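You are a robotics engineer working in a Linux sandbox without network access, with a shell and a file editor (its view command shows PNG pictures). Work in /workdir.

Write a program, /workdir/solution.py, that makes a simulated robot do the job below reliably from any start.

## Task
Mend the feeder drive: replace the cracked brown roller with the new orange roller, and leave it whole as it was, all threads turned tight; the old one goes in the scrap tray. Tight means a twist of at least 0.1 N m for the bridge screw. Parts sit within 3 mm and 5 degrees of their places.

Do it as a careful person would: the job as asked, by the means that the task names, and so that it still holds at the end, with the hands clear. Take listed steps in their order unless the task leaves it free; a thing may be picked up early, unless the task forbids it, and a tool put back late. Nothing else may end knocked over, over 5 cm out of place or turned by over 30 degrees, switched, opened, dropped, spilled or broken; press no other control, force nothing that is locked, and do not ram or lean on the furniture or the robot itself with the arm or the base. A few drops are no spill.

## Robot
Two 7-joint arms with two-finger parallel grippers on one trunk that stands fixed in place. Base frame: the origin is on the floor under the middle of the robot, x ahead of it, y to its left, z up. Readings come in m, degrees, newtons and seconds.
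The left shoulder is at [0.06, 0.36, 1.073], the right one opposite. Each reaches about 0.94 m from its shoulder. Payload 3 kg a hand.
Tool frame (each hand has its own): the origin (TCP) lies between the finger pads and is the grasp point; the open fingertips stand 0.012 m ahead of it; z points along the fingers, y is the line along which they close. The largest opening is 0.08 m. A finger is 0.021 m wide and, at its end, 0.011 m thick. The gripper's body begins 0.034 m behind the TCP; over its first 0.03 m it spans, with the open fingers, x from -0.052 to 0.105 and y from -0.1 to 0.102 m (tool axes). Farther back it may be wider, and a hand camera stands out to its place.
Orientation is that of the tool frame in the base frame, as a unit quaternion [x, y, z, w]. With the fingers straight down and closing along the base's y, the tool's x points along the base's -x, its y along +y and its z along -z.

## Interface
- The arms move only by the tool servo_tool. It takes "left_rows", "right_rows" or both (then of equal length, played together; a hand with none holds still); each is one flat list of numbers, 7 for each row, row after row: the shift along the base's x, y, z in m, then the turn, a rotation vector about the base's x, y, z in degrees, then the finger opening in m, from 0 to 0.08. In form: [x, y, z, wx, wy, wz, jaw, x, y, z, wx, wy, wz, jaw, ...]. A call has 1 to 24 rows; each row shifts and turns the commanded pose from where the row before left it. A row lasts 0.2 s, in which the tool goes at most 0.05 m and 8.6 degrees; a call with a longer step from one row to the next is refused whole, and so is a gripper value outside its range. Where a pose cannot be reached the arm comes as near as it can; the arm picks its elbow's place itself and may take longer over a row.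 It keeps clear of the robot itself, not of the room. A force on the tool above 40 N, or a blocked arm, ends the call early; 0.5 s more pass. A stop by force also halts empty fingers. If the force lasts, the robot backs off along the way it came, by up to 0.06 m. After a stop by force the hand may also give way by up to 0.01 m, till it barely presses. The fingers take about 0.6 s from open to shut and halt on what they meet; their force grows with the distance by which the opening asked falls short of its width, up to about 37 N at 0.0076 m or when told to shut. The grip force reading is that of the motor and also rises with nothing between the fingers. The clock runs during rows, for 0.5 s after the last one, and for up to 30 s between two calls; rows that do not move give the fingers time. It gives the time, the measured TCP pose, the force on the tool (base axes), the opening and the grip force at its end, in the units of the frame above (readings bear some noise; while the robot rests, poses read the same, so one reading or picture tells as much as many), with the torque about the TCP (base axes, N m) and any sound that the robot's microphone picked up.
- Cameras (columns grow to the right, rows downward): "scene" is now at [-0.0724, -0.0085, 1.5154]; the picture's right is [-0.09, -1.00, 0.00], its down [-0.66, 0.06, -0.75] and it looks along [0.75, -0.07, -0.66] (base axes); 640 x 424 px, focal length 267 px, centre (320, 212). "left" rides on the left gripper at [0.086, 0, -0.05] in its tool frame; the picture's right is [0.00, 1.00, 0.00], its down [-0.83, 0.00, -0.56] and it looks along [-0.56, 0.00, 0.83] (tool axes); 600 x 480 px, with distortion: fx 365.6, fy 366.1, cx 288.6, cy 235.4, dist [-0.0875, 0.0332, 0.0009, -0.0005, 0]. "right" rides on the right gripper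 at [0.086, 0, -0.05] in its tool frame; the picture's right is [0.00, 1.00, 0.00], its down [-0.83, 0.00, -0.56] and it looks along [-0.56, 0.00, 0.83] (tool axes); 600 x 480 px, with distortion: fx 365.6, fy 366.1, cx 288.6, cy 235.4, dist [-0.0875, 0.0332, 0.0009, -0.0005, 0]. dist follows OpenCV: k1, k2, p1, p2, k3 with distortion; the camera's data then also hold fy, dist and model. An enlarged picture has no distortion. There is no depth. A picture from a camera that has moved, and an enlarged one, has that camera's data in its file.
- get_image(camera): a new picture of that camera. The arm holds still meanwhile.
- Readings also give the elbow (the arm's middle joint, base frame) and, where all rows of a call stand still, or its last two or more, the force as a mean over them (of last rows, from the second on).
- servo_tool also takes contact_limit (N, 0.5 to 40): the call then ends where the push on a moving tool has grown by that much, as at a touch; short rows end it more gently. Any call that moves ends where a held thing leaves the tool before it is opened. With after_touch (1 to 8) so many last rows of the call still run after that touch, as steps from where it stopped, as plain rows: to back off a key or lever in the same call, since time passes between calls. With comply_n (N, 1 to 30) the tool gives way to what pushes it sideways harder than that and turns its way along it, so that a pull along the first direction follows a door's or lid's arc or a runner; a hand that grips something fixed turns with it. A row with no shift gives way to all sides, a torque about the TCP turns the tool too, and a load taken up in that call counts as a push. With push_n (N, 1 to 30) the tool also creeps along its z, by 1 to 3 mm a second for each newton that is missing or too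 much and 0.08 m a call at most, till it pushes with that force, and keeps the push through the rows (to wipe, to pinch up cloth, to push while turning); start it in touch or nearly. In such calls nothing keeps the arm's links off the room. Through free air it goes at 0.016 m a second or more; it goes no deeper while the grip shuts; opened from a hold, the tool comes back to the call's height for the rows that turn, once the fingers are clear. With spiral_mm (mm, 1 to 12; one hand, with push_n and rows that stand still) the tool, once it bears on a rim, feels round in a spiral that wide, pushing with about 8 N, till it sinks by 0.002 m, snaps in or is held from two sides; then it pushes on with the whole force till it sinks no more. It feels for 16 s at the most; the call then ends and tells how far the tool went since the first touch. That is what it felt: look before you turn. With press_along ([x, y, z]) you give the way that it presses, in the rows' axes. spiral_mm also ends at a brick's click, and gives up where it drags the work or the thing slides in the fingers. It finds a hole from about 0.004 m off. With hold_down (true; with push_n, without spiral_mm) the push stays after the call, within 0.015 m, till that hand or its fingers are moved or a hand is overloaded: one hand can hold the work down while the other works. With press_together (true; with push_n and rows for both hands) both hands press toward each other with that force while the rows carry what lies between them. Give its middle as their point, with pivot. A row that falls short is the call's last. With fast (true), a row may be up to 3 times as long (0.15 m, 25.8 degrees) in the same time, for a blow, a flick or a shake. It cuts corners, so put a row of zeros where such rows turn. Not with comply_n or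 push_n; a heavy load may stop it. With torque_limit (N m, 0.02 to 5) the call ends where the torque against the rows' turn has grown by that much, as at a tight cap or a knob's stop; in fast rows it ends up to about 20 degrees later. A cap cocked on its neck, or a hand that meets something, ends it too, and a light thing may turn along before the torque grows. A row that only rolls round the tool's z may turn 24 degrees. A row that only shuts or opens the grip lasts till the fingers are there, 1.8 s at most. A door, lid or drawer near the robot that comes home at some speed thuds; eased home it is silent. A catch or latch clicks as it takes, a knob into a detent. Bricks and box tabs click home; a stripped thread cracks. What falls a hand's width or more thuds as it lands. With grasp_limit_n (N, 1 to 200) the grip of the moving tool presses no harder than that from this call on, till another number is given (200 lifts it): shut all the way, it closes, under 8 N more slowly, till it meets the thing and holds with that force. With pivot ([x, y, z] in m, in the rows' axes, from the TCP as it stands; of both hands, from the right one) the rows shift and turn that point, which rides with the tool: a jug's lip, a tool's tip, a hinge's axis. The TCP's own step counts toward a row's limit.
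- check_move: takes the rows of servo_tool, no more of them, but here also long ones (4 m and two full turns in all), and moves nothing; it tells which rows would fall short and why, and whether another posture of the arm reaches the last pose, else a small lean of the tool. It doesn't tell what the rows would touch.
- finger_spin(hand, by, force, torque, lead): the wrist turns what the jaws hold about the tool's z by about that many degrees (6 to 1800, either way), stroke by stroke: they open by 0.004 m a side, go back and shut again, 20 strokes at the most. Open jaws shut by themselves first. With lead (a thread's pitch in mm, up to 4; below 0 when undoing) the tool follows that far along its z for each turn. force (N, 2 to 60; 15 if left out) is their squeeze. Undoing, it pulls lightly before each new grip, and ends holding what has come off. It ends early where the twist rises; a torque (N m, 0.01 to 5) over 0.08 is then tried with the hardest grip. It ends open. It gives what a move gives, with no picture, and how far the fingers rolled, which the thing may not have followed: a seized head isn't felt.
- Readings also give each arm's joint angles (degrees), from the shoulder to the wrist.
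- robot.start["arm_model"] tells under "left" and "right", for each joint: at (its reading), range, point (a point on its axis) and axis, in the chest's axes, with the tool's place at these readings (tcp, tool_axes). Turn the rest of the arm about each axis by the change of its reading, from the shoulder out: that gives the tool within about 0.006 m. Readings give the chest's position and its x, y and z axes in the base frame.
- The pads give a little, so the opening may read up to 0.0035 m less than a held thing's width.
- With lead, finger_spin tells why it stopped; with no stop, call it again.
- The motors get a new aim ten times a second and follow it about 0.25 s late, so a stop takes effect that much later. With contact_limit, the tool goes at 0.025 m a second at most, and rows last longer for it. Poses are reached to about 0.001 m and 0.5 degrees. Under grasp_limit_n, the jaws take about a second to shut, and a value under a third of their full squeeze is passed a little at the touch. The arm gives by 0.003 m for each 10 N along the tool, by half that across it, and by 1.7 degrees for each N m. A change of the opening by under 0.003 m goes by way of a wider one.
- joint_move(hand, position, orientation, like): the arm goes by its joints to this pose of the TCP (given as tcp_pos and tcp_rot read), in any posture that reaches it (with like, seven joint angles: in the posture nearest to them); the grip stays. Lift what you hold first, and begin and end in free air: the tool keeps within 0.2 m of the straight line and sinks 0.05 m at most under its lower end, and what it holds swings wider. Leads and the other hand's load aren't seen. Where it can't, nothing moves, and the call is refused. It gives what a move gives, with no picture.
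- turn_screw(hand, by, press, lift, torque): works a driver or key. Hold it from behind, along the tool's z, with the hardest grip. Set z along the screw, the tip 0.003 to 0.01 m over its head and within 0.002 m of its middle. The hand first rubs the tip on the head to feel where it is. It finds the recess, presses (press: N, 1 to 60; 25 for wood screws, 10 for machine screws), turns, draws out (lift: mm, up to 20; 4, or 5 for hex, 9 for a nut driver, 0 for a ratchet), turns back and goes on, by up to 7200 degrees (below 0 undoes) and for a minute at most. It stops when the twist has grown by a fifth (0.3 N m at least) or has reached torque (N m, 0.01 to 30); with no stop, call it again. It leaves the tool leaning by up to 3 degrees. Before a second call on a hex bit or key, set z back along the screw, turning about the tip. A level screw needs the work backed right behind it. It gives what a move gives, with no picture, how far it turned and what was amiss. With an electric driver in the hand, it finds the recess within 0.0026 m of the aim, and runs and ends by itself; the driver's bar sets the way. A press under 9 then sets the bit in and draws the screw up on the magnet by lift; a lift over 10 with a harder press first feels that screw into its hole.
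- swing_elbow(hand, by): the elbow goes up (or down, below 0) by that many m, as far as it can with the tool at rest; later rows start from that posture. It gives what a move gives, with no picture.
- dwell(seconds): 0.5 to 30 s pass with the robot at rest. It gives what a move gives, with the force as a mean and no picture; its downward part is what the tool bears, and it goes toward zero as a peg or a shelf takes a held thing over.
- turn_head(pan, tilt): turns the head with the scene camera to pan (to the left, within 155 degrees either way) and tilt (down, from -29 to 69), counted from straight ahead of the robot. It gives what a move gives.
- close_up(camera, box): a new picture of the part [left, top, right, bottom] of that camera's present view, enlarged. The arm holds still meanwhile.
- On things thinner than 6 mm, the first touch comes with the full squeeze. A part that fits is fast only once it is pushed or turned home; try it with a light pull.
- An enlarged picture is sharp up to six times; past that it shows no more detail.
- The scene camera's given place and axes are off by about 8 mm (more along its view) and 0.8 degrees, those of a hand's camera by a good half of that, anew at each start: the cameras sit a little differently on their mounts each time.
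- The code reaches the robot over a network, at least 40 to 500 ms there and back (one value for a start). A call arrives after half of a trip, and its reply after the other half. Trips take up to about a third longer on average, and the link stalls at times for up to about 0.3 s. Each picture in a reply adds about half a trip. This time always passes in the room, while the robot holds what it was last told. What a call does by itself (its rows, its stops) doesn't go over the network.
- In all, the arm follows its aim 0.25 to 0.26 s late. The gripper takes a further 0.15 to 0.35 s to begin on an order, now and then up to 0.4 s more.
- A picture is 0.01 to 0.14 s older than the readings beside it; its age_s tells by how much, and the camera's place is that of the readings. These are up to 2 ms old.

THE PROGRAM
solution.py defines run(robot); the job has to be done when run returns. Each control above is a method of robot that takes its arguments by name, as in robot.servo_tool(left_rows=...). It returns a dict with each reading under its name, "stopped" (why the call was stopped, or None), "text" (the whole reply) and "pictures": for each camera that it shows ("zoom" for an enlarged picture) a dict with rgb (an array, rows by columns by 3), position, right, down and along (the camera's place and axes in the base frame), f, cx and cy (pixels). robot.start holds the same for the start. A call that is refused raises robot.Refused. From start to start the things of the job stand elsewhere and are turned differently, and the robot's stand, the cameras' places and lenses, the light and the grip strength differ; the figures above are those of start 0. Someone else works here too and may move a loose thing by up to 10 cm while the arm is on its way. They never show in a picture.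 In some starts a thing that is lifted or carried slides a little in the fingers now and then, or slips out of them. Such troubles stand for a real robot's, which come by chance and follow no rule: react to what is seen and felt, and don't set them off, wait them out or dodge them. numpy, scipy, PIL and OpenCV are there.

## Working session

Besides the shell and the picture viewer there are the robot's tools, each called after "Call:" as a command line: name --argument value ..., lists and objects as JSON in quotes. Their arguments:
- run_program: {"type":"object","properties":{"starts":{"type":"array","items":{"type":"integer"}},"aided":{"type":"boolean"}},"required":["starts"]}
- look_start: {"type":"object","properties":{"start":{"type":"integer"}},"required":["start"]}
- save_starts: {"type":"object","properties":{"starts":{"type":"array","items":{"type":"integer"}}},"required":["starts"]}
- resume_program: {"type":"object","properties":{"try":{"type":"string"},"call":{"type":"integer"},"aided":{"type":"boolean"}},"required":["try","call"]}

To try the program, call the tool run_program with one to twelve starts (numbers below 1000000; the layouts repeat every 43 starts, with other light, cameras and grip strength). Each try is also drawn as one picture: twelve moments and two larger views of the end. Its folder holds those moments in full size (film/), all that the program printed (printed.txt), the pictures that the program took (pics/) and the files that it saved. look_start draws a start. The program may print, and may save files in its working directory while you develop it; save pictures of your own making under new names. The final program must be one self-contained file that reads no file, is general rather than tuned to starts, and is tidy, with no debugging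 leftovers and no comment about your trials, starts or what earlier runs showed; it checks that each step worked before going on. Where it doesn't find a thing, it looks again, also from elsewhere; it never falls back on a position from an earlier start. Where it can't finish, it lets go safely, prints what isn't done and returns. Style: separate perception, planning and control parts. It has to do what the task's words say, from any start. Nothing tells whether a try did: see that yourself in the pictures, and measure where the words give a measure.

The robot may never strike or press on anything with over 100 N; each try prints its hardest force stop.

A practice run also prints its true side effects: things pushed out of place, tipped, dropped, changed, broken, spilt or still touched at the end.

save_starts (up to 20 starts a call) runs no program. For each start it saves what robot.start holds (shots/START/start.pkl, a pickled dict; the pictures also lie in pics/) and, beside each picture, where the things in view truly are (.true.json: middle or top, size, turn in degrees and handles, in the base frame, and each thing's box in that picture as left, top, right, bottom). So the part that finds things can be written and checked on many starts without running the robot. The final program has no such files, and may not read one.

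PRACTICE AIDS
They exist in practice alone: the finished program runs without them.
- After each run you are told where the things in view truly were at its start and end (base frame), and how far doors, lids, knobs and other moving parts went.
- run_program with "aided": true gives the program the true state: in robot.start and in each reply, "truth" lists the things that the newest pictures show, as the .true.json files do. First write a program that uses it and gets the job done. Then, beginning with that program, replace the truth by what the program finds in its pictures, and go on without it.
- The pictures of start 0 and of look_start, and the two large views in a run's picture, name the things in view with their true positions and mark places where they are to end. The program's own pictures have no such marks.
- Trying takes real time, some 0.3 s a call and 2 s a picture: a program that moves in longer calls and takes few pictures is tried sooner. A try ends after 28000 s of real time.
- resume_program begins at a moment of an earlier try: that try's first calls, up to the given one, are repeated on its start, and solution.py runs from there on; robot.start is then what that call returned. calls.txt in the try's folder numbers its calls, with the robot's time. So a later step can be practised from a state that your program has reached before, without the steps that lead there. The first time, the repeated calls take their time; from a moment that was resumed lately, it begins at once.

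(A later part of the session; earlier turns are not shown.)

Call:
run_program --starts '[3,6,2,1,16,18,19,7]' --aided true

```text
start 3: the program ran to its end; ended at 336 s after 167 calls; force stops 0; side effects: none; picture: runs/061_start3/film.png
truly, at the start (base frame, m): feeder drive base middle [0.696, 0.046, 0.767], turned -40.0 degrees; tape sprocket middle [0.679, 0.06, 0.772], turned -40.0 degrees; new orange roller middle [0.733, -0.215, 0.749], turned 180.0 degrees; brass spacer middle [0.713, 0.031, 0.781], turned -40.0 degrees; steel bridge middle [0.696, 0.046, 0.797], turned -40.0 degrees; bridge screw middle [0.643, 0.091, 0.789], turned -40.0 degrees; bridge screw middle [0.749, 0.0, 0.789], turned -40.0 degrees; cracked brown roller middle [0.713, 0.031, 0.768], turned -40.0 degrees; scrap top [0.8, 0.25, 0.744], turned -90.0 degrees; cross screwdriver middle [0.782, -0.306, 0.846], turned -107.0 degrees; scrap tray middle [0.8, 0.25, 0.755], turned -90.0 degrees
truly, at the end (base frame, m): feeder drive base middle [0.678, 0.035, 0.767], turned -41.0 degrees; tape sprocket middle [0.661, 0.049, 0.772], turned -41.0 degrees; new orange roller middle [0.733, -0.215, 0.749], turned 180.0 degrees; steel bridge middle [0.678, 0.035, 0.797], turned -41.0 degrees; bridge screw middle [0.625, 0.08, 0.789], turned -41.0 degrees; bridge screw middle [0.731, -0.011, 0.789], turned 18.0 degrees; cracked brown roller middle [0.695, 0.02, 0.768], turned -41.0 degrees; scrap top [0.8, 0.25, 0.744], turned -90.0 degrees; cross screwdriver middle [0.782, -0.306, 0.846], turned -107.0 degrees
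dropped screw 77
Trying to take out the first screw: the screw slipped (emulated)
The feeder drive is mended.

start 6: the program ran to its end; ended at 297 s after 133 calls; force stops 4, the hardest at 53 N; side effects: none; picture: runs/061_start6/film.png
truly, at the start (base frame, m): feeder drive base middle [0.735, -0.167, 0.767], turned -45.0 degrees; tape sprocket middle [0.719, -0.151, 0.772], turned -45.0 degrees; new orange roller middle [0.646, -0.349, 0.749], turned 78.0 degrees; brass spacer middle [0.751, -0.183, 0.781], turned -45.0 degrees; steel bridge middle [0.735, -0.167, 0.797], turned -45.0 degrees; bridge screw middle [0.685, -0.118, 0.789], turned -45.0 degrees; bridge screw middle [0.785, -0.216, 0.789], turned -45.0 degrees; cracked brown roller middle [0.751, -0.183, 0.768], turned -45.0 degrees; scrap top [0.85, 0.2, 0.744], turned -90.0 degrees; cross screwdriver middle [0.832, -0.356, 0.846], turned -107.0 degrees; scrap tray middle [0.85, 0.2, 0.755], turned -90.0 degrees
truly, at the end (base frame, m): feeder drive base middle [0.724, -0.169, 0.767], turned -46.0 degrees; tape sprocket middle [0.709, -0.152, 0.772], turned -46.0 degrees; new orange roller middle [0.646, -0.349, 0.749], turned 78.0 degrees; brass spacer middle [0.74, -0.185, 0.781], turned -46.0 degrees; steel bridge middle [0.724, -0.169, 0.797], turned -46.0 degrees; bridge screw middle [0.676, -0.118, 0.789], turned -46.0 degrees; bridge screw middle [0.878, -0.27, 0.746], turned 164.0 degrees; cracked brown roller middle [0.74, -0.185, 0.768], turned -46.0 degrees; scrap top [0.85, 0.2, 0.744], turned -90.0 degrees; cross screwdriver middle [0.828, -0.358, 0.846], turned 0.0 degrees
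dropped screw 74
Trying to take out the first screw: the screw slipped (emulated)
Trying to take out the first screw: the right hand can't get where it should
Trying to take out the first screw: the right hand was stopped on its way
Trying to take out the first screw: the right hand was stopped on its way
Trying to take out the first screw: the right hand was stopped on its way
Trying to take out the first screw: the right hand can't get where it should
Trying to take out the first screw: the right hand was stopped on its way
Not done: take out the first screw; put in the first screw

start 2: the program ran to its end; ended at 314 s after 167 calls; force stops 0; side effects: none; picture: runs/061_start2/film.png
truly, at the start (base frame, m): feeder drive base middle [0.716, 0.037, 0.767], turned -83.0 degrees; tape sprocket middle [0.713, 0.059, 0.772], turned -83.0 degrees; new orange roller middle [0.629, -0.269, 0.749], turned 97.0 degrees; brass spacer middle [0.719, 0.014, 0.781], turned -83.0 degrees; steel bridge middle [0.716, 0.037, 0.797], turned -83.0 degrees; bridge screw middle [0.707, 0.106, 0.789], turned -83.0 degrees; bridge screw middle [0.725, -0.033, 0.789], turned -83.0 degrees; cracked brown roller middle [0.719, 0.014, 0.768], turned -83.0 degrees; scrap top [0.8, 0.25, 0.744], turned -90.0 degrees; cross screwdriver middle [0.782, -0.306, 0.846], turned -107.0 degrees; scrap tray middle [0.8, 0.25, 0.755], turned -90.0 degrees
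truly, at the end (base frame, m): feeder drive base middle [0.677, 0.025, 0.767], turned -83.0 degrees; tape sprocket middle [0.674, 0.047, 0.772], turned -83.0 degrees; new orange roller middle [0.629, -0.269, 0.749], turned 97.0 degrees; brass spacer middle [0.68, 0.002, 0.781], turned -83.0 degrees; steel bridge middle [0.677, 0.025, 0.797], turned -83.0 degrees; bridge screw middle [0.669, 0.094, 0.789], turned -83.0 degrees; bridge screw middle [0.685, -0.045, 0.789], turned -16.0 degrees; cracked brown roller middle [0.68, 0.002, 0.768], turned -83.0 degrees; scrap top [0.8, 0.25, 0.744], turned -90.0 degrees; cross screwdriver middle [0.782, -0.306, 0.846], turned -107.0 degrees
dropped screw 77
Trying to take out the first screw: the screw slipped (emulated)
The feeder drive is mended.

start 1: the program ran to its end; ended at 360 s after 176 calls; force stops 0; side effects: none; picture: runs/061_start1/film.png
truly, at the start (base frame, m): feeder drive base middle [0.73, -0.023, 0.767], turned -139.0 degrees; tape sprocket middle [0.747, -0.008, 0.772], turned -139.0 degrees; new orange roller middle [0.701, -0.25, 0.749], turned -16.0 degrees; brass spacer middle [0.713, -0.038, 0.781], turned -139.0 degrees; steel bridge middle [0.73, -0.023, 0.797], turned -139.0 degrees; bridge screw middle [0.782, 0.023, 0.789], turned -139.0 degrees; bridge screw middle [0.677, -0.069, 0.789], turned -139.0 degrees; cracked brown roller middle [0.713, -0.038, 0.768], turned -139.0 degrees; scrap top [0.85, 0.3, 0.744], turned -90.0 degrees; cross screwdriver middle [0.832, -0.255, 0.846], turned -107.0 degrees; scrap tray middle [0.85, 0.3, 0.755], turned -90.0 degrees
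truly, at the end (base frame, m): feeder drive base middle [0.707, -0.103, 0.767], turned -137.0 degrees; tape sprocket middle [0.723, -0.089, 0.772], turned -137.0 degrees; new orange roller middle [0.701, -0.25, 0.749], turned -16.0 degrees; brass spacer middle [0.69, -0.119, 0.781], turned -137.0 degrees; steel bridge middle [0.707, -0.104, 0.797], turned -137.0 degrees; bridge screw middle [0.759, -0.056, 0.789], turned -137.0 degrees; bridge screw middle [0.655, -0.151, 0.789], turned 114.0 degrees; cracked brown roller middle [0.69, -0.119, 0.768], turned -137.0 degrees; scrap top [0.85, 0.3, 0.744], turned -90.0 degrees
dropped screw 77
Trying to take out the first screw: the screw slipped (emulated)
The feeder drive is mended.

start 16: the program ran to its end; ended at 879 s after 306 calls; force stops 0; side effects: none; picture: runs/061_start16/film.png
truly, at the start (base frame, m): feeder drive base middle [0.715, 0.024, 0.767], turned -115.0 degrees; tape sprocket middle [0.725, 0.044, 0.772], turned -115.0 degrees; new orange roller middle [0.795, -0.226, 0.749], turned 124.0 degrees; brass spacer middle [0.706, 0.003, 0.781], turned -115.0 degrees; steel bridge middle [0.715, 0.024, 0.797], turned -115.0 degrees; bridge screw middle [0.745, 0.087, 0.789], turned -115.0 degrees; bridge screw middle [0.685, -0.039, 0.789], turned -115.0 degrees; cracked brown roller middle [0.706, 0.003, 0.768], turned -115.0 degrees; scrap top [0.85, 0.25, 0.744], turned -90.0 degrees; cross screwdriver middle [0.832, -0.306, 0.846], turned -107.0 degrees; scrap tray middle [0.85, 0.25, 0.755], turned -90.0 degrees
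truly, at the end (base frame, m): feeder drive base middle [0.694, -0.053, 0.767], turned -115.0 degrees; tape sprocket middle [0.703, -0.033, 0.772], turned -115.0 degrees; new orange roller middle [0.795, -0.226, 0.749], turned 124.0 degrees; brass spacer middle [0.684, -0.073, 0.781], turned -115.0 degrees; steel bridge middle [0.694, -0.053, 0.797], turned -115.0 degrees; bridge screw middle [0.724, 0.01, 0.789], turned -115.0 degrees; bridge screw middle [0.665, -0.115, 0.793], turned -64.0 degrees; cracked brown roller middle [0.684, -0.073, 0.768], turned -115.0 degrees; scrap top [0.85, 0.25, 0.744], turned -90.0 degrees
dropped screw 77
Trying to take out the first screw: the screw slipped (emulated)
Trying to take out the first screw: the fingers missed the screw
Trying to take out the first screw: the fingers missed the screw
Trying to take out the first screw: the fingers missed the screw
Trying to take out the first screw: something is in the way of the screw
Trying to take out the first screw: the fingers missed the screw
Trying to take out the first screw: the fingers missed the screw
Not done: take out the first screw; put in the first screw

start 18: the program ran to its end; ended at 323 s after 166 calls; force stops 0; side effects: none; picture: runs/061_start18/film.png
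truly, at the start (base frame, m): feeder drive base middle [0.776, -0.075, 0.767], turned -83.0 degrees; tape sprocket middle [0.773, -0.053, 0.772], turned -83.0 degrees; new orange roller middle [0.646, -0.114, 0.749], turned 17.0 degrees; brass spacer middle [0.779, -0.098, 0.781], turned -83.0 degrees; steel bridge middle [0.776, -0.075, 0.797], turned -83.0 degrees; bridge screw middle [0.767, -0.006, 0.789], turned -83.0 degrees; bridge screw middle [0.785, -0.145, 0.789], turned -83.0 degrees; cracked brown roller middle [0.779, -0.098, 0.768], turned -83.0 degrees; scrap top [0.85, 0.15, 0.744], turned -90.0 degrees; cross screwdriver middle [0.832, -0.406, 0.846], turned -107.0 degrees; scrap tray middle [0.85, 0.15, 0.755], turned -90.0 degrees
truly, at the end (base frame, m): feeder drive base middle [0.745, -0.092, 0.767], turned -83.0 degrees; tape sprocket middle [0.743, -0.069, 0.772], turned -83.0 degrees; new orange roller middle [0.646, -0.114, 0.749], turned 17.0 degrees; brass spacer middle [0.748, -0.114, 0.781], turned -83.0 degrees; steel bridge middle [0.745, -0.092, 0.797], turned -83.0 degrees; bridge screw middle [0.737, -0.022, 0.789], turned -83.0 degrees; bridge screw middle [0.753, -0.161, 0.789], turned -115.0 degrees; cracked brown roller middle [0.748, -0.114, 0.768], turned -83.0 degrees; scrap top [0.85, 0.15, 0.744], turned -90.0 degrees; cross screwdriver middle [0.832, -0.406, 0.846], turned -107.0 degrees
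dropped screw 77
Trying to take out the first screw: the screw slipped (emulated)
The feeder drive is mended.

start 19: the program ran to its end; ended at 526 s after 193 calls; force stops 10, the hardest at 46 N; side effects: none; picture: runs/061_start19/film.png
truly, at the start (base frame, m): feeder drive base middle [0.67, -0.07, 0.767], turned -85.0 degrees; tape sprocket middle [0.669, -0.048, 0.772], turned -85.0 degrees; new orange roller middle [0.601, -0.255, 0.749], turned -103.0 degrees; brass spacer middle [0.672, -0.093, 0.781], turned -85.0 degrees; steel bridge middle [0.67, -0.07, 0.797], turned -85.0 degrees; bridge screw middle [0.664, -0.001, 0.789], turned -85.0 degrees; bridge screw middle [0.676, -0.14, 0.789], turned -85.0 degrees; cracked brown roller middle [0.672, -0.093, 0.768], turned -85.0 degrees; scrap top [0.8, 0.25, 0.744], turned -90.0 degrees; cross screwdriver middle [0.782, -0.306, 0.846], turned -107.0 degrees; scrap tray middle [0.8, 0.25, 0.755], turned -90.0 degrees
truly, at the end (base frame, m): feeder drive base middle [0.691, -0.142, 0.767], turned -87.0 degrees; tape sprocket middle [0.69, -0.12, 0.772], turned -87.0 degrees; new orange roller middle [0.601, -0.255, 0.749], turned -103.0 degrees; brass spacer middle [0.692, -0.165, 0.781], turned -85.0 degrees; steel bridge middle [0.691, -0.142, 0.797], turned -87.0 degrees; bridge screw middle [0.687, -0.072, 0.789], turned -87.0 degrees; bridge screw middle [0.695, -0.212, 0.793], turned -96.0 degrees; cracked brown roller middle [0.692, -0.165, 0.768], turned -86.0 degrees; scrap top [0.8, 0.25, 0.744], turned -90.0 degrees; cross screwdriver middle [0.782, -0.306, 0.846], turned -107.0 degrees
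dropped screw 64
Trying to take out the first screw: the screw slipped (emulated)
Trying to take out the first screw: the screw doesn't lift
Trying to take out the first screw: the screw doesn't lift
Trying to take out the first screw: the screw doesn't lift
Trying to take out the first screw: the right hand was stopped on its way
Trying to take out the first screw: the right hand was stopped on its way
Trying to take out the first screw: the right hand was stopped on its way
Trying to take the hands away: the right hand was stopped on its way
Trying to take the hands away: the right hand was stopped on its way
Trying to take the hands away: the right hand was stopped on its way
Trying to take the hands away: the right hand was stopped on its way
Trying to take the hands away: the right hand was stopped on its way
Trying to take the hands away: the right hand was stopped on its way
Trying to take the hands away: the screw slipped out of the fingers
Not done: take out the first screw; put in the first screw

start 7: the program ran to its end; ended at 355 s after 154 calls; force stops 0; side effects: none; picture: runs/061_start7/film.png
truly, at the start (base frame, m): feeder drive base middle [0.677, -0.026, 0.767], turned -68.0 degrees; tape sprocket middle [0.668, -0.005, 0.772], turned -68.0 degrees; new orange roller middle [0.685, -0.271, 0.749], turned -131.0 degrees; brass spacer middle [0.685, -0.047, 0.781], turned -68.0 degrees; steel bridge middle [0.677, -0.026, 0.797], turned -68.0 degrees; bridge screw middle [0.651, 0.039, 0.789], turned -68.0 degrees; bridge screw middle [0.703, -0.091, 0.789], turned -68.0 degrees; cracked brown roller middle [0.685, -0.047, 0.768], turned -68.0 degrees; scrap top [0.8, 0.25, 0.744], turned -90.0 degrees; cross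 screwdriver middle [0.782, -0.306, 0.846], turned -107.0 degrees; scrap tray middle [0.8, 0.25, 0.755], turned -90.0 degrees
truly, at the end (base frame, m): feeder drive base middle [0.676, -0.026, 0.767], turned -69.0 degrees; tape sprocket middle [0.668, -0.005, 0.772], turned -69.0 degrees; new orange roller middle [0.685, -0.271, 0.749], turned -131.0 degrees; brass spacer middle [0.684, -0.047, 0.781], turned -69.0 degrees; steel bridge middle [0.676, -0.026, 0.797], turned -69.0 degrees; bridge screw middle [0.65, 0.039, 0.789], turned -69.0 degrees; bridge screw middle [0.701, -0.091, 0.789], turned 167.0 degrees; cracked brown roller middle [0.684, -0.047, 0.768], turned -69.0 degrees; scrap top [0.8, 0.25, 0.744], turned -90.0 degrees; cross screwdriver middle [0.782, -0.306, 0.846], turned -107.0 degrees
dropped screw 64
Trying to take out the first screw: the screw slipped (emulated)
The feeder drive is mended.
```

```bash
cd /workdir; ls; ls dev | head -100; wc -l src/*; ls runs 2>/dev/null | tail; cat dev/T.sh; cat dev/L.sh
```

```text
__pycache__
dev
m.png
m1.png
m2.png
mont.py
o.txt
pics
reach.py
runs
shots
solution.py
src
start0
truth20.txt
G.sh
L.sh
M.py
S.py
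T.sh
b.sh
core.py
data.py
debug.py
drops.pkl
e1.py
e2.py
e3.py
e40.py
e41.py
e5.py
ed.py
fingers.pkl
last.sh
lib.py
log.txt
mk_screws.py
run17.py
screws.pkl
src_039
src_044
src_052
src_054
src_057
t1.py
t10.py
t11.py
t12.py
t13.py
t14.py
t15.py
t16.py
t17.py
t18.py
t2.py
t20.py
t21.py
t22.py
t23.py
t24.py
t25.py
t26.py
t27.py
t28.py
t29.py
t3.py
t30.py
t4.py
t40.py
t41.py
t42.py
t43.py
t44.py
t45.py
t46.py
t47.py
t48.py
t49.py
t5.py
t50.py
t51.py
t6.py
t7.py
t8.py
t9.py
vis.py
x.sh
xlib.py
  103 src/1_geometry.py
  130 src/2_things.py
  507 src/3_perception.py
  279 src/4_planning.py
  213 src/5_control.py
  573 src/6_job.py
 1805 total
060_start16
060_start17
061_start1
061_start16
061_start18
061_start19
061_start2
061_start3
061_start6
061_start7
#!/bin/bash
# T.sh run from to pattern : log with the truth of things that match
T=1 W=3000 /workdir/dev/L.sh $1 $2 $3 | python3 -c "
import sys,re
last=None
for l in sys.stdin:
    l=l.rstrip()
    if l.strip().startswith('T:'):
        l='; '.join(x.strip() for x in l.split('T:')[1].split(';') if re.search('$4',x))
        if l and l!=last: print('      T',l)
        last=l
    else: print(l.replace('; the commanded pose is now the measured one','').replace('approached as far as the arm can: ','')[:${W:-230}])"
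#!/bin/bash
# L.sh run [from] [to] : log lines between two call numbers
f=$(ls -d /workdir/runs/$1 2>/dev/null || ls -d /workdir/runs/$1* | tail -1)/log.txt
awk -v a=${2:-0} -v b=${3:-99999} -v T=${T:-0} '/^[0-9]+ /{n=$1} n>=a && n<=b && (T || !/^ +T:/)' $f | cut -c1-${W:-210}
```

```bash
cd /workdir; cat src/6_job.py
```

```text
# ======================================================================================================================
# The job
# ======================================================================================================================

class Job:
    """The steps. Each starts from what is known to be done, so that it can be tried again after a setback."""

    def __init__(self, robot):
        self.robot = robot
        self.layout = Layout()
        self.places, self.stack = self.layout.places, self.layout.stack
        self.left, self.right = (Hand(robot, side, self.layout) for side in ("left", "right"))
        self.head_error = np.zeros(3)
        self.head_view = None
        self.home = None  # where the drive stood before it was pulled near
        self.turned = dict.fromkeys(SCREWS, 6 * STROKE)  # how far each screw is known to be run in
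        self.tight = set()
        self.holster = None  # the hand's pose when it took the screwdriver
        self.doubted = []  # places where a lost part was looked for

    def steps(self):
        return [("look over the bench", self.look_over_bench),
                ("bring the drive within reach", self.pull_drive_near),
                ("take out the first screw", lambda: self.take_out(SCREWS[0])),
                ("take out the second screw", lambda: self.take_out(SCREWS[1])),
                ("take off the bridge", lambda: self.take_off(BRIDGE)),
                ("take off the spacer", lambda: self.take_off(SPACER)),
                ("take off the cracked roller", lambda: self.take_off(OLD_ROLLER)),
                ("put the cracked roller in the scrap tray", self.scrap_old_roller),
                ("put on the new roller", lambda: self.put_on(NEW_ROLLER)),
                ("put on the spacer", lambda: self.put_on(SPACER)),
                ("put on the bridge", lambda: self.put_on(BRIDGE)),
                ("put in the first screw", lambda: self.put_in(SCREWS[0])),
                ("put in the second screw", lambda: self.put_in(SCREWS[1])),
                ("tighten the screws", self.tighten_screws),
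                ("put the screwdriver back", self.return_driver),
                ("put the drive back in its place", lambda: self.slide_drive(self.home))]

    def run(self):
        undone = []
        for name, step in self.steps():
            if undone or not self.attempt(name, step):
                undone.append(name)
        self.leave()
        print("Not done: " + "; ".join(undone) if undone else "The feeder drive is mended.")

    def attempt(self, name, step):
        for setbacks in range(7):
            try:
                if setbacks:
                    self.recover()
                step()
                return True
            except (Setback, self.robot.Refused) as setback:
                print(f"Trying to {name}: {setback}")
        return False

    def recover(self):
        for hand in (self.left, self.right):
            self.withdraw(hand)

    def withdraw(self, hand):
        """Takes a hand up and away from the work, and lays down a part that it holds."""
        hand.aim = hand.measured
        if hand.load is None:
            hand.grip(hand.jaw or min(0.08, max(hand.gap + 0.01, 0.019)))
        if hand.height < 0.3:
            hand.play(hand.rows_between(hand.aim, raised(hand.aim, 0.09 if hand.load is DRIVER else 0.05), 0.01))
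        if isinstance(hand.load, Part):
            self.lay_down(hand)

    def leave(self):
        """Ends with the hands empty and clear of the work."""
        self.attempt("take the hands away", self.recover)
        if self.right.load is DRIVER:
            self.attempt("put the screwdriver back", self.return_driver)
        for hand in (self.left, self.right):
            try:
                hand.let_go()
                hand.park()
            except (Setback, self.robot.Refused) as setback:
                print(f"While leaving: {setback}")

    # ---- Finding things

    @property
    def drive(self):
        return self.places[DRIVE]

    def overviews(self):
        """Views of the bench: from the head, then from the hands held high."""
        self.left.park()
        self.right.park()
        if self.head_view is None:
            self.robot.turn_head(pan=-4, tilt=44)
            self.head_view = View(self.robot.get_image(camera="scene")["pictures"]["scene"])
        corners = self.head_view.project(grid((0.55, 1.05), (-0.55, 0.42), BENCH))
        box = np.clip([corners.min(axis=0) - 10, corners.max(axis=0) + 10], 0, self.head_view.size)
        view = View(self.robot.close_up(camera="scene", box=box.ravel().tolist())["pictures"]["zoom"])
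        view.frame[:3, 3] -= self.head_error
        yield view
        for hand, y in ((self.right, -0.35), (self.right, -0.05), (self.left, 0.25)):
            (self.left if hand is self.right else self.right).park()
            hand.travel(upright((0.55, y, 1.12), 0))
            view = hand.look()
            hand.park()
            yield view

    def survey(self, things):
        missing = list(things)
        for count, view in enumerate(self.overviews()):
            for thing in list(missing):
                found = spot(view, thing)
                if found is not None:
                    self.places[thing] = found
                    missing.remove(thing)
            if count == 0 and self.places:
                self.layout.clutter = clutter(view, self.places)
            if not missing:
                return
        raise Setback("can't see the " + " or the ".join(thing.name for thing in missing))

    def look_over_bench(self):
        self.survey([DRIVE, TRAY, DRIVER, NEW_ROLLER])
        seen = self.drive
        self.calibrate()
        error = (seen - self.drive)[:3, 3] * (1, 1, 0)
        if norm(error) < 0.045:
            self.head_error += error
        self.survey([TRAY, DRIVER, NEW_ROLLER])

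    def calibrate(self):
        """Sets the right camera's tilt on the hand by the drive, which stands level, and its place by the pads."""
        hand, ups = self.right, []
        hand.travel(self.drive @ upright((0, -0.05, 0.25), 90), 0.06)
        self.places[DRIVE] = need(spot(hand.look(), DRIVE, around(self.drive, 0.13)), "the drive isn't where it was")
        for yaw in (75, 105):
            tools = [self.drive @ upright((0, -0.042, z), yaw) for z in (0.145, 0.17, 0.2)]
            hand.travel(need(self.layout.roomiest("right", tools, hand.jaw), "the drive is out of reach"))
            picture = hand.picture()
            view = hand.view_of(picture)
            in_camera = inv(view.frame) @ need(find_drive(view, self.drive, True, 1.2), "the drive isn't where it was")
            ups.append((in_camera[:3, 2], hand.aim[2, :3]))
            up_in_camera, up_in_tool = np.mean(ups, axis=0)
            hand.mount[:3, :3] = align(hand.mount[:3, :3] @ up_in_camera, up_in_tool) @ hand.mount[:3, :3]
            hand.register(picture)
            self.places[DRIVE] = levelled(hand.aim @ hand.mount @ in_camera)

    def notice(self, view):
        """Notes where the waiting new roller lies, if it happens to be in view."""
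        if NEW_ROLLER in self.places:
            seen = spot(view, NEW_ROLLER, around(self.places[NEW_ROLLER], 0.12))
            if seen is not None and confirm(view, NEW_ROLLER, seen) is not None:
                self.places[NEW_ROLLER] = seen

    def sight_drive(self, tool, jaw=None):
        """Takes the right hand to a pose given in the drive's frame, and from there measures where the drive is."""
        for _ in range(3):
            before = self.drive
            self.right.travel(need(leaned("right", before @ tool), "the drive is out of reach"), jaw)
            view = self.right.look()
            self.notice(view)
            self.places[DRIVE] = levelled(need(find_drive(view, before, BRIDGE in self.stack), "lost sight of the drive"))
            if norm((self.drive - before)[:3, 3]) < 0.01 and abs(yaw_of(inv(before) @ self.drive)) < 4:
                return view
        raise Setback("the drive doesn't stay put")

    # ---- Sliding the drive by the bridge's knob

    def pull_drive_near(self):
        self.home = self.drive if self.home is None else self.home
        self.slide_drive(self.layout.work_place())

    def slide_drive(self, goal):
        hand, knob = self.right, BRIDGE.seat @ grasp_of(BRIDGE)
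        for _ in range(6):
            if norm((goal - self.drive)[:2, 3]) < 0.008:
                return
            self.sight_drive(raised(knob, 0.05), BRIDGE.jaw)
            shift = pose((goal - self.drive)[:3, 3] * (1, 1, 0))
            ends = [need(leaned("right", tool), "the drive is out of reach")
                    for tool in (self.drive @ knob, shift @ self.drive @ knob)]
            tool = pose(ends[0][:3, 3], max(ends, key=lean_of)[:3, :3])
            hand.move(raised(tool, 0.025))
            hand.descend(tool, BRIDGE)
            hand.pinch("knob", BRIDGE.width)
            hand.move(raised(hand.aim, 0.003), rest=0)
            hand.feel(shift @ hand.aim, 25)
            hand.move(raised(hand.aim, -0.003), rest=0)
            self.places[DRIVE] = pose(hand.aim[:3, 3] - tool[:3, 3]) @ self.drive
            hand.grip(BRIDGE.jaw)
            self.sight_drive(raised(knob, 0.05))
        raise Setback("the drive won't slide")

    # ---- Turning the screws with the fingers

    def straddle(self, screw, roll):
        """Puts the open fingers round a screw's head, just over the bridge, the wrist rolled so far from its middle."""
        hand = self.right
        self.sight_drive(upright((0, 0, 0.115), 90), screw.jaw)
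        hand.move(upright(apply(self.drive @ screw.seat, (0, 0, 0.038)), hand.yaw))
        hand.roll(hand.roll_to_middle + roll)
        hand.trim(raised(hand.aim, -0.01))
        touched = hand.feel(raised(hand.aim, -0.017), 3, 0.0015)
        if not touched or hand.aim[2, 3] - self.drive[2, 3] > BRIDGE_TOP + 0.016:
            raise Setback("the fingers don't get round the screw")
        hand.move(raised(hand.aim, 0.0009), rest=0)

    def screw_holds(self, lift):
        """Pulls lightly at the screw in the fingers."""
        hand, start = self.right, self.right.aim
        holds = hand.feel(raised(start, lift), 3, 0.001)
        hand.move(start, rest=0)
        return holds

    def swing_back(self, screw, start):
        """Lets go of a screw and takes the fingers back to where a stroke starts, clear of the bridge."""
        hand = self.right
        hand.grip(screw.jaw)
        hand.arrive([hand.row((0, 0, 0.003))] + hand.rows_to_roll(hand_yaw("right", start) - hand.yaw) +
                    [hand.row((start - raised(hand.aim, 0.003))[:3, 3]), hand.row()], start)
        hand.settle(start)

    def leave_screw(self, screw):
        hand = self.right
        hand.grip(screw.jaw)
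        hand.move(raised(hand.aim, 0.03), rest=0)
        hand.roll(hand_yaw("right", self.drive @ grasp_of(screw)) - hand.yaw)

    def undo(self, screw):
        hand = self.right
        self.straddle(screw, -STROKE / 2)
        start = hand.aim
        for strokes in range(1, 11):
            hand.pinch(screw.name, screw.width)
            hand.roll(STROKE, LEAD)
            self.turned[screw] = max(0, self.turned[screw] - STROKE)
            if not self.turned[screw] and not self.screw_holds(0.002):
                return self.leave_screw(screw)
            self.swing_back(screw, raised(start, LEAD * min(strokes, 2)))
        raise Setback("it doesn't come out")

    def run_in(self, screw):
        hand = self.right
        self.straddle(screw, STROKE / 2)
        start = raised(hand.aim, LEAD / 2)
        for _ in range(14):
            self.swing_back(screw, raised(start, LEAD * np.clip((THREAD - self.turned[screw]) / STROKE, 0, 2)))
            hand.pinch(screw.name, screw.width)
            hand.play(hand.rows_to_roll(-STROKE, -LEAD), torque_limit=0.11)
            stroke = hand_yaw("right", start) - hand.yaw
            self.turned[screw] += stroke
            if self.turned[screw] > THREAD + 700 or (self.turned[screw] > THREAD and stroke < 100):
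                break
        holds = self.screw_holds(0.004)
        self.leave_screw(screw)
        if not holds:
            self.turned[screw] = 0
            raise Setback("it doesn't take its thread")

    def take_out(self, screw):
        if screw in self.stack:
            self.undo(screw)
        self.take_off(screw)

    def put_in(self, screw):
        self.put_on(screw)
        self.run_in(screw)

    # ---- Moving the parts

    def leads(self, hand, part, last):
        """Places where a loose part may be: where it was last, then whatever looks like it from all sides and from afar."""
        if part in self.places:
            yield last
        for span, yaw in product((0.075, 0.15), (0, 90, -60, 170)):
            tool = upright((*last[:2, 3], BENCH + 0.12 + span), yaw * HANDEDNESS[hand.side]) @ pose((0.03, 0, 0))
            hand.travel(self.layout.above(hand.side, 0.08, tool), 0.08)
            if part in SCREWS:
                yield from self.screws_near(hand, part, np.r_[last[:2, 3], BENCH + 0.025], span)
            else:
                yield from self.likenesses(hand.look(), part, around(last, 0.16))
        if part not in SCREWS:
            for view in self.overviews():
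                yield from self.likenesses(view, part, around(last, 0.3))

    def unlike_others(self, view, part):
        """A view in which the things that might be taken for a part are masked."""
        others = {thing: place for thing, place in self.layout.everything([part]).items() if thing not in (DRIVE, BRIDGE, TRAY)}
        if part in SCREWS:
            others = {thing: place for thing, place in others.items() if thing in SCREWS or thing not in self.stack}
        else:
            others[BLOCK] = self.drive
        view.clear[cv2.dilate(silhouettes(view, others), np.ones((9, 9), np.uint8)) > 0] = 0
        return view

    def likenesses(self, view, part, area):
        places = []
        self.unlike_others(view, part)
        for _ in range(2):
            found = spot(view, part, area, self.doubted)
            if found is not None and all(norm(found - place) > 0.01 for place in places):
                self.doubted.append(found[:2, 3])
                places.append(found)
        return places

    def screws_near(self, hand, screw, middle, span):
        view = self.unlike_others(hand.look_closely(middle, 0.18 / span), screw)
        places = [locate(hand.look_closely(point), screw, point, self.drive) for point in lookalikes(view, screw, middle, span)[:6]]
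        return [place for place in places if place is not None]

    def measure(self, hand, part):
        """A loose part's pose as the hand over it sees it, or None."""
        place = self.places[part]
        view = hand.look_closely(apply(place, part.waist)) if part in SCREWS else hand.look()
        found = confirm(view, part, place)
        if found is not None:
            return found
        self.unlike_others(view, part)
        if part in SCREWS:
            points = lookalikes(view, part, apply(place, part.waist), 0)
        else:
            found = spot(view, part, around(place, 0.05))
            points = [] if found is None else [apply(found, (0, 0, 0.75 * part.height))]
        return locate(view, part, points[0] if points else colour_spot(part, place), self.drive)

    def close_in(self, hand, part, jaw):
        """Looks at a part from where it would be gripped, or else from another side. Tells whether two looks agreed."""
        blind = []
        for _ in range(5):
            tool = self.layout.grasp(hand.side, part, jaw, blind)
            if tool is None or len(blind) > 1:
                break
            hand.travel(self.layout.above(hand.side, jaw, raised(tool, 0.15 if part is FALLEN else 0.05)), jaw)
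            before, found = self.places[part], self.measure(hand, part)
            if found is None:
                blind.append(tool)
                continue
            self.places[part] = found
            if agree(part, found, before):
                return True
        return False

    def find(self, hand, part, jaw):
        """Finds a loose part and leaves the open hand over it."""
        last = self.places.get(part, flat((*hand.aim[:2, 3], BENCH)))
        for self.places[part] in self.leads(hand, part, last):
            if self.close_in(hand, part, jaw):
                return
        self.places[part] = last
        raise Setback(f"can't find the {part.name}")

    def pick_up(self, hand, part):
        jaw = part.jaw + 0.01
        self.find(hand, part, jaw)
        place, tool = self.places[part], need(self.layout.grasp(hand.side, part, jaw), f"the {part.name} is out of reach")
        self.layout.tried.append(tool)
        hand.travel(self.layout.above(hand.side, jaw, raised(tool, 0.025)))
        hand.descend(tool, part)
        hand.pinch(part.name, part.width if is_flat(place) else (0.002, jaw))
        hand.lift(part, held_as(part, place, hand.actual))
        del self.places[part]
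        self.doubted, self.layout.tried = [], []
        hand.move(raised(hand.aim, 0.008), 0.01, rest=0)

    def pick_up_upright(self, hand, part):
        """Picks up a part, after standing it up if it has toppled."""
        for _ in range(5):
            self.pick_up(hand, part)
            if lean_of(hand.held) < 4:
                return
            self.lay_down(hand)
        raise Setback(f"the {part.name} won't stand up")

    def lay_down(self, hand):
        """Stands the held part on a free spot; only the cracked roller goes where the left hand can take it over.

        One that will topple is put where the hand can lean the other way to take it again.
        """
        part, tool = hand.load, setting_down(hand.load, hand.held)

        def cost(points):
            beyond = overreach("left", points) - 0.06
            return 20 * np.maximum(0, beyond) if part is OLD_ROLLER else 0.5 * (beyond < 0.03)

        shape = hand_shape(part.jaw + 0.01) + footprint(part, hand.held)
        tips = -pitch_of(tool) * np.arange(3 if lean_of(hand.held) > LEAN + part.steady else 2)
        tool = need(self.layout.free_spot(hand.side, shape, tool, hand.aim, set(tips), cost), "no room on the bench")
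        hand.travel(raised(tool, 0.024))
        hand.feel(raised(tool, -0.006), 5)
        if hand.aim[2, 3] - tool[2, 3] > 0.006:
            self.layout.block(tool, 0.03)
            raise Setback(f"something is in the way of the {part.name}")
        hand.release(part.jaw)
        self.places[part] = flat((*apply(tool @ hand.held, part.waist)[:2], BENCH), yaw_of(tool @ hand.held))
        hand.move(raised(hand.aim, 0.04), rest=0)

    def take_off(self, part):
        hand, grasp = self.right, part.seat @ grasp_of(part)
        if part in self.stack:
            self.sight_drive(at_height(grasp, 0.115 if BRIDGE in self.stack else 0.09), part.jaw)
            hand.move(raised(self.drive @ grasp, 0.03), rest=0)
            hand.descend(self.drive @ grasp, part)
            hand.pinch(part.name, part.width)
            hand.lift(part, held_as(part, self.drive @ part.seat, hand.actual))
            self.stack.remove(part)
            hand.feel(raised(hand.aim, part.mouth - part.seat[2, 3] + 0.004), 10)
        else:
            self.pick_up(hand, part)
        self.lay_down(hand)

    def put_on(self, part):
        hand = self.right
        if part in self.stack:
            return
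        self.pick_up_upright(hand, part)
        over_pin, hover = part.mouth - part.seat[2, 3], 0.022 if part is BRIDGE else 0.012
        view = self.sight_drive(raised(part.seat, over_pin + hover) @ inv(hand.held))
        hand.held = need(fit_held(view, part, hand.aim, hand.held), f"the {part.name} has shifted in the fingers")
        if lean_of(hand.held) > 8:
            raise Setback(f"the {part.name} has tipped in the fingers")
        for seated in tries(self.drive @ part.seat @ inv(hand.held), 0.0019, 3, 1.6):
            hand.trim(raised(seated, over_pin + 0.003))
            hand.feel(raised(seated, -0.004), 7, 0.003, comply_n=2)
            if hand.aim[2, 3] - seated[2, 3] < min(0.003, over_pin / 2):
                hand.release(part.jaw)
                self.stack.append(part)
                return hand.move(raised(hand.aim, 0.04), 0.01, rest=0)
            hand.feel(at_height(hand.aim, seated[2, 3] + over_pin + 0.003), 10, comply_n=2)
        raise Setback(f"the {part.name} doesn't go on its pin")

    def scrap_old_roller(self):
        hand = self.left
        self.right.park()
        self.pick_up(hand, OLD_ROLLER)
        for height in (0.12, 0.05):
            tool = need(self.layout.over("left", TRAY, height, OLD_ROLLER.jaw), "the tray is out of reach")
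            hand.travel(tool)
            if height > 0.1:
                self.places[TRAY] = need(spot(hand.look(), TRAY, around(self.places[TRAY], 0.13)), "the tray isn't where it was")
        hand.feel(at_height(tool, BENCH + OLD_ROLLER.grip), 4)
        hand.release(OLD_ROLLER.jaw)
        hand.travel(raised(tool, 0.05))
        scrapped = holds_roller(hand.look(), self.places[TRAY])
        hand.park()
        if not scrapped:
            self.places[OLD_ROLLER] = self.places[TRAY]
            raise Setback("the cracked roller isn't in the tray")

    # ---- The screwdriver

    def sight_driver(self):
        """Measures where the screwdriver stands in its holder, after standing it there if it has fallen."""
        hand = self.right
        for _ in range(4):
            before = self.places[DRIVER] = self.places.pop(HOLDER, self.places.get(DRIVER))
            tool = need(self.layout.over("right", DRIVER, DRIVER_GRIP, 0.06), "the screwdriver is out of reach")
            hand.travel(raised(tool, 0.06), 0.06)
            found = find_cap(hand.look(), before)
            if found is None:
                self.places[HOLDER] = self.places.pop(DRIVER)
                self.retrieve_driver()
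            else:
                self.places[DRIVER] = found
                if norm((found - before)[:3, 3]) < 0.01:
                    return pose(apply(found, (0, 0, DRIVER_GRIP)), tool[:3, :3])
        raise Setback("the screwdriver doesn't stand in its holder")

    def take_driver(self):
        """Draws the screwdriver from its holder; returns its tip in the tool's frame."""
        hand, tool = self.right, self.sight_driver()
        hand.move(raised(tool, 0.045), rest=0)
        hand.descend(tool, DRIVER)
        hand.pinch(DRIVER.name, (0.025, 0.036))
        self.holster = hand.actual
        self.places[HOLDER] = self.places.pop(DRIVER)
        hand.load, hand.held = DRIVER, pose((0, 0, DRIVER_GRIP - 0.003))
        hand.feel(raised(hand.aim, 0.09), 15, comply_n=3)
        tip = self.measure_tip()
        self.places[HOLDER] = flat((*apply(self.holster, tip * (DRIVER_GRIP - HOLDER_TOP) / tip[2])[:2], BENCH))
        return tip

    def measure_tip(self):
        """Finds the tip in the tool's frame: its direction from the camera, its depth by a touch on the bare bench."""
        hand = self.right
        length = hand.held[2, 3]
        bare = [(x, 0, length, 0.012) for x in (0, -0.02, -0.04)] + hand_shape(0.03)
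        tool = need(self.layout.free_spot("right", bare, upright((0, 0, BENCH + length), 0), hand.aim), "no room on the bench")
        hand.travel(raised(tool, 0.015))
        guess = apply(hand.aim, hand.held[:3, 3])
        view = hand.look_closely(guess)
        ray = hand.aim[:3, :3].T @ view.ray(need(tip_pixel(view, guess), "can't see the screwdriver's tip"))
        if not hand.feel(raised(tool, -0.008), 3, 0.002):
            raise Setback("the screwdriver's tip doesn't reach the bench")
        camera = hand.mount[:3, 3]
        hand.held = pose(camera + ray * (hand.height - camera[2]) / ray[2])
        hand.move(raised(hand.aim, 0.02), rest=0)
        return hand.held[:3, 3]

    def tighten_screws(self):
        for screw in SCREWS:
            for _ in range(5):
                if screw not in self.tight:
                    self.tighten(screw)
            if screw not in self.tight:
                raise Setback("a screw doesn't get tight")

    def tighten(self, screw):
        """One stroke: the tip drops into the recess as it turns, and goes on in small steps till the twist is there."""
        hand, u, pressing = self.right, screw.seat[0, 3], {"push_n": 10, "hold_down": True}
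        tip = self.measure_tip() if hand.load is DRIVER else self.take_driver()
        self.sight_drive(axis_upright(tip, (u, 0, 0.075), 110))
        hand.move(axis_upright(tip, apply(self.drive, (u, 0, HEAD_TOP + 0.008)), 130))
        hand.trim(raised(hand.aim, -0.005))
        hand.play([hand.row()] * 6, **pressing)
        hand.play(hand.rows_to_roll(-110, step=8), torque_limit=0.2, **pressing)
        for _ in range(10):
            hand.play(hand.rows_to_roll(-6) + [hand.row()] * 3, **pressing)
            if hand.reading("moment")[2] > TWIST:
                self.tight.add(screw)
                break
        hand.play(hand.rows_to_roll(3) + [hand.row()] * 2, **pressing)
        if hand.feel(raised(hand.aim, 0.015), 16, 0.005):
            raise Setback("the screwdriver sticks in the screw")

    def holster_driver(self, bottom):
        """Lowers the held screwdriver into its holder, toward a pose of the hand. Tells whether it went in."""
        hand = self.right
        for tool in tries(bottom, 0.004, 3):
            hand.move(at_height(tool, hand.aim[2, 3]))
            over = hand.aim
            hand.feel(tool, 7, comply_n=2)
            if hand.aim[2, 3] - tool[2, 3] < 0.02:
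                hand.release(0.06)
                self.places[DRIVER] = self.places.pop(HOLDER)
                hand.move(hand.aim @ pose((0, 0, -0.06)), rest=0)
                return True
            hand.feel(at_height(hand.aim, over[2, 3]), 15, comply_n=3)
        return False

    def retrieve_driver(self):
        """Takes the fallen screwdriver across its handle, and tips the hand to stand it in its holder."""
        hand, hole = self.right, self.places[HOLDER][:3, 3]
        self.pick_up(hand, FALLEN)
        for _ in range(3):
            if hand.gap < 0.02 or apply(hand.held, FALLEN_TIP)[2] < 0 or not is_flat(hand.aim @ hand.held):
                self.lay_down(hand)
                self.pick_up(hand, FALLEN)
        tip = apply(hand.held, FALLEN_TIP)
        yaw = heading(hole - SHOULDERS["right"]) - 50 + 180 * (tip[0] < 0)  # aslant to the arm, as the wrist needs
        bottom = axis_upright(tip, hole + (0, 0, 0.02), yaw)
        aloft = within_reach("right", upright((*bottom[:2, 3], BENCH + 0.32), yaw))
        hand.travel(aloft)
        hand.move(raised(bottom, HOLDER_TOP))
        stands = self.holster_driver(bottom)
        hand.move(raised(hand.aim, 0.06))
        hand.move(aloft)
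        if not stands:
            raise Setback("the screwdriver doesn't go into its holder")

    def return_driver(self):
        hand = self.right
        if hand.load is DRIVER:
            tip = self.measure_tip()
            bottom = axis_upright(tip, self.places[HOLDER][:3, 3] - (0, 0, 0.002), hand_yaw("right", self.holster))
            hand.travel(raised(bottom, HOLDER_TOP + 0.02))
            if not self.holster_driver(bottom):
                raise Setback("the screwdriver doesn't go into its holder")
        self.sight_driver()


def run(robot):
    Job(robot).run()
```

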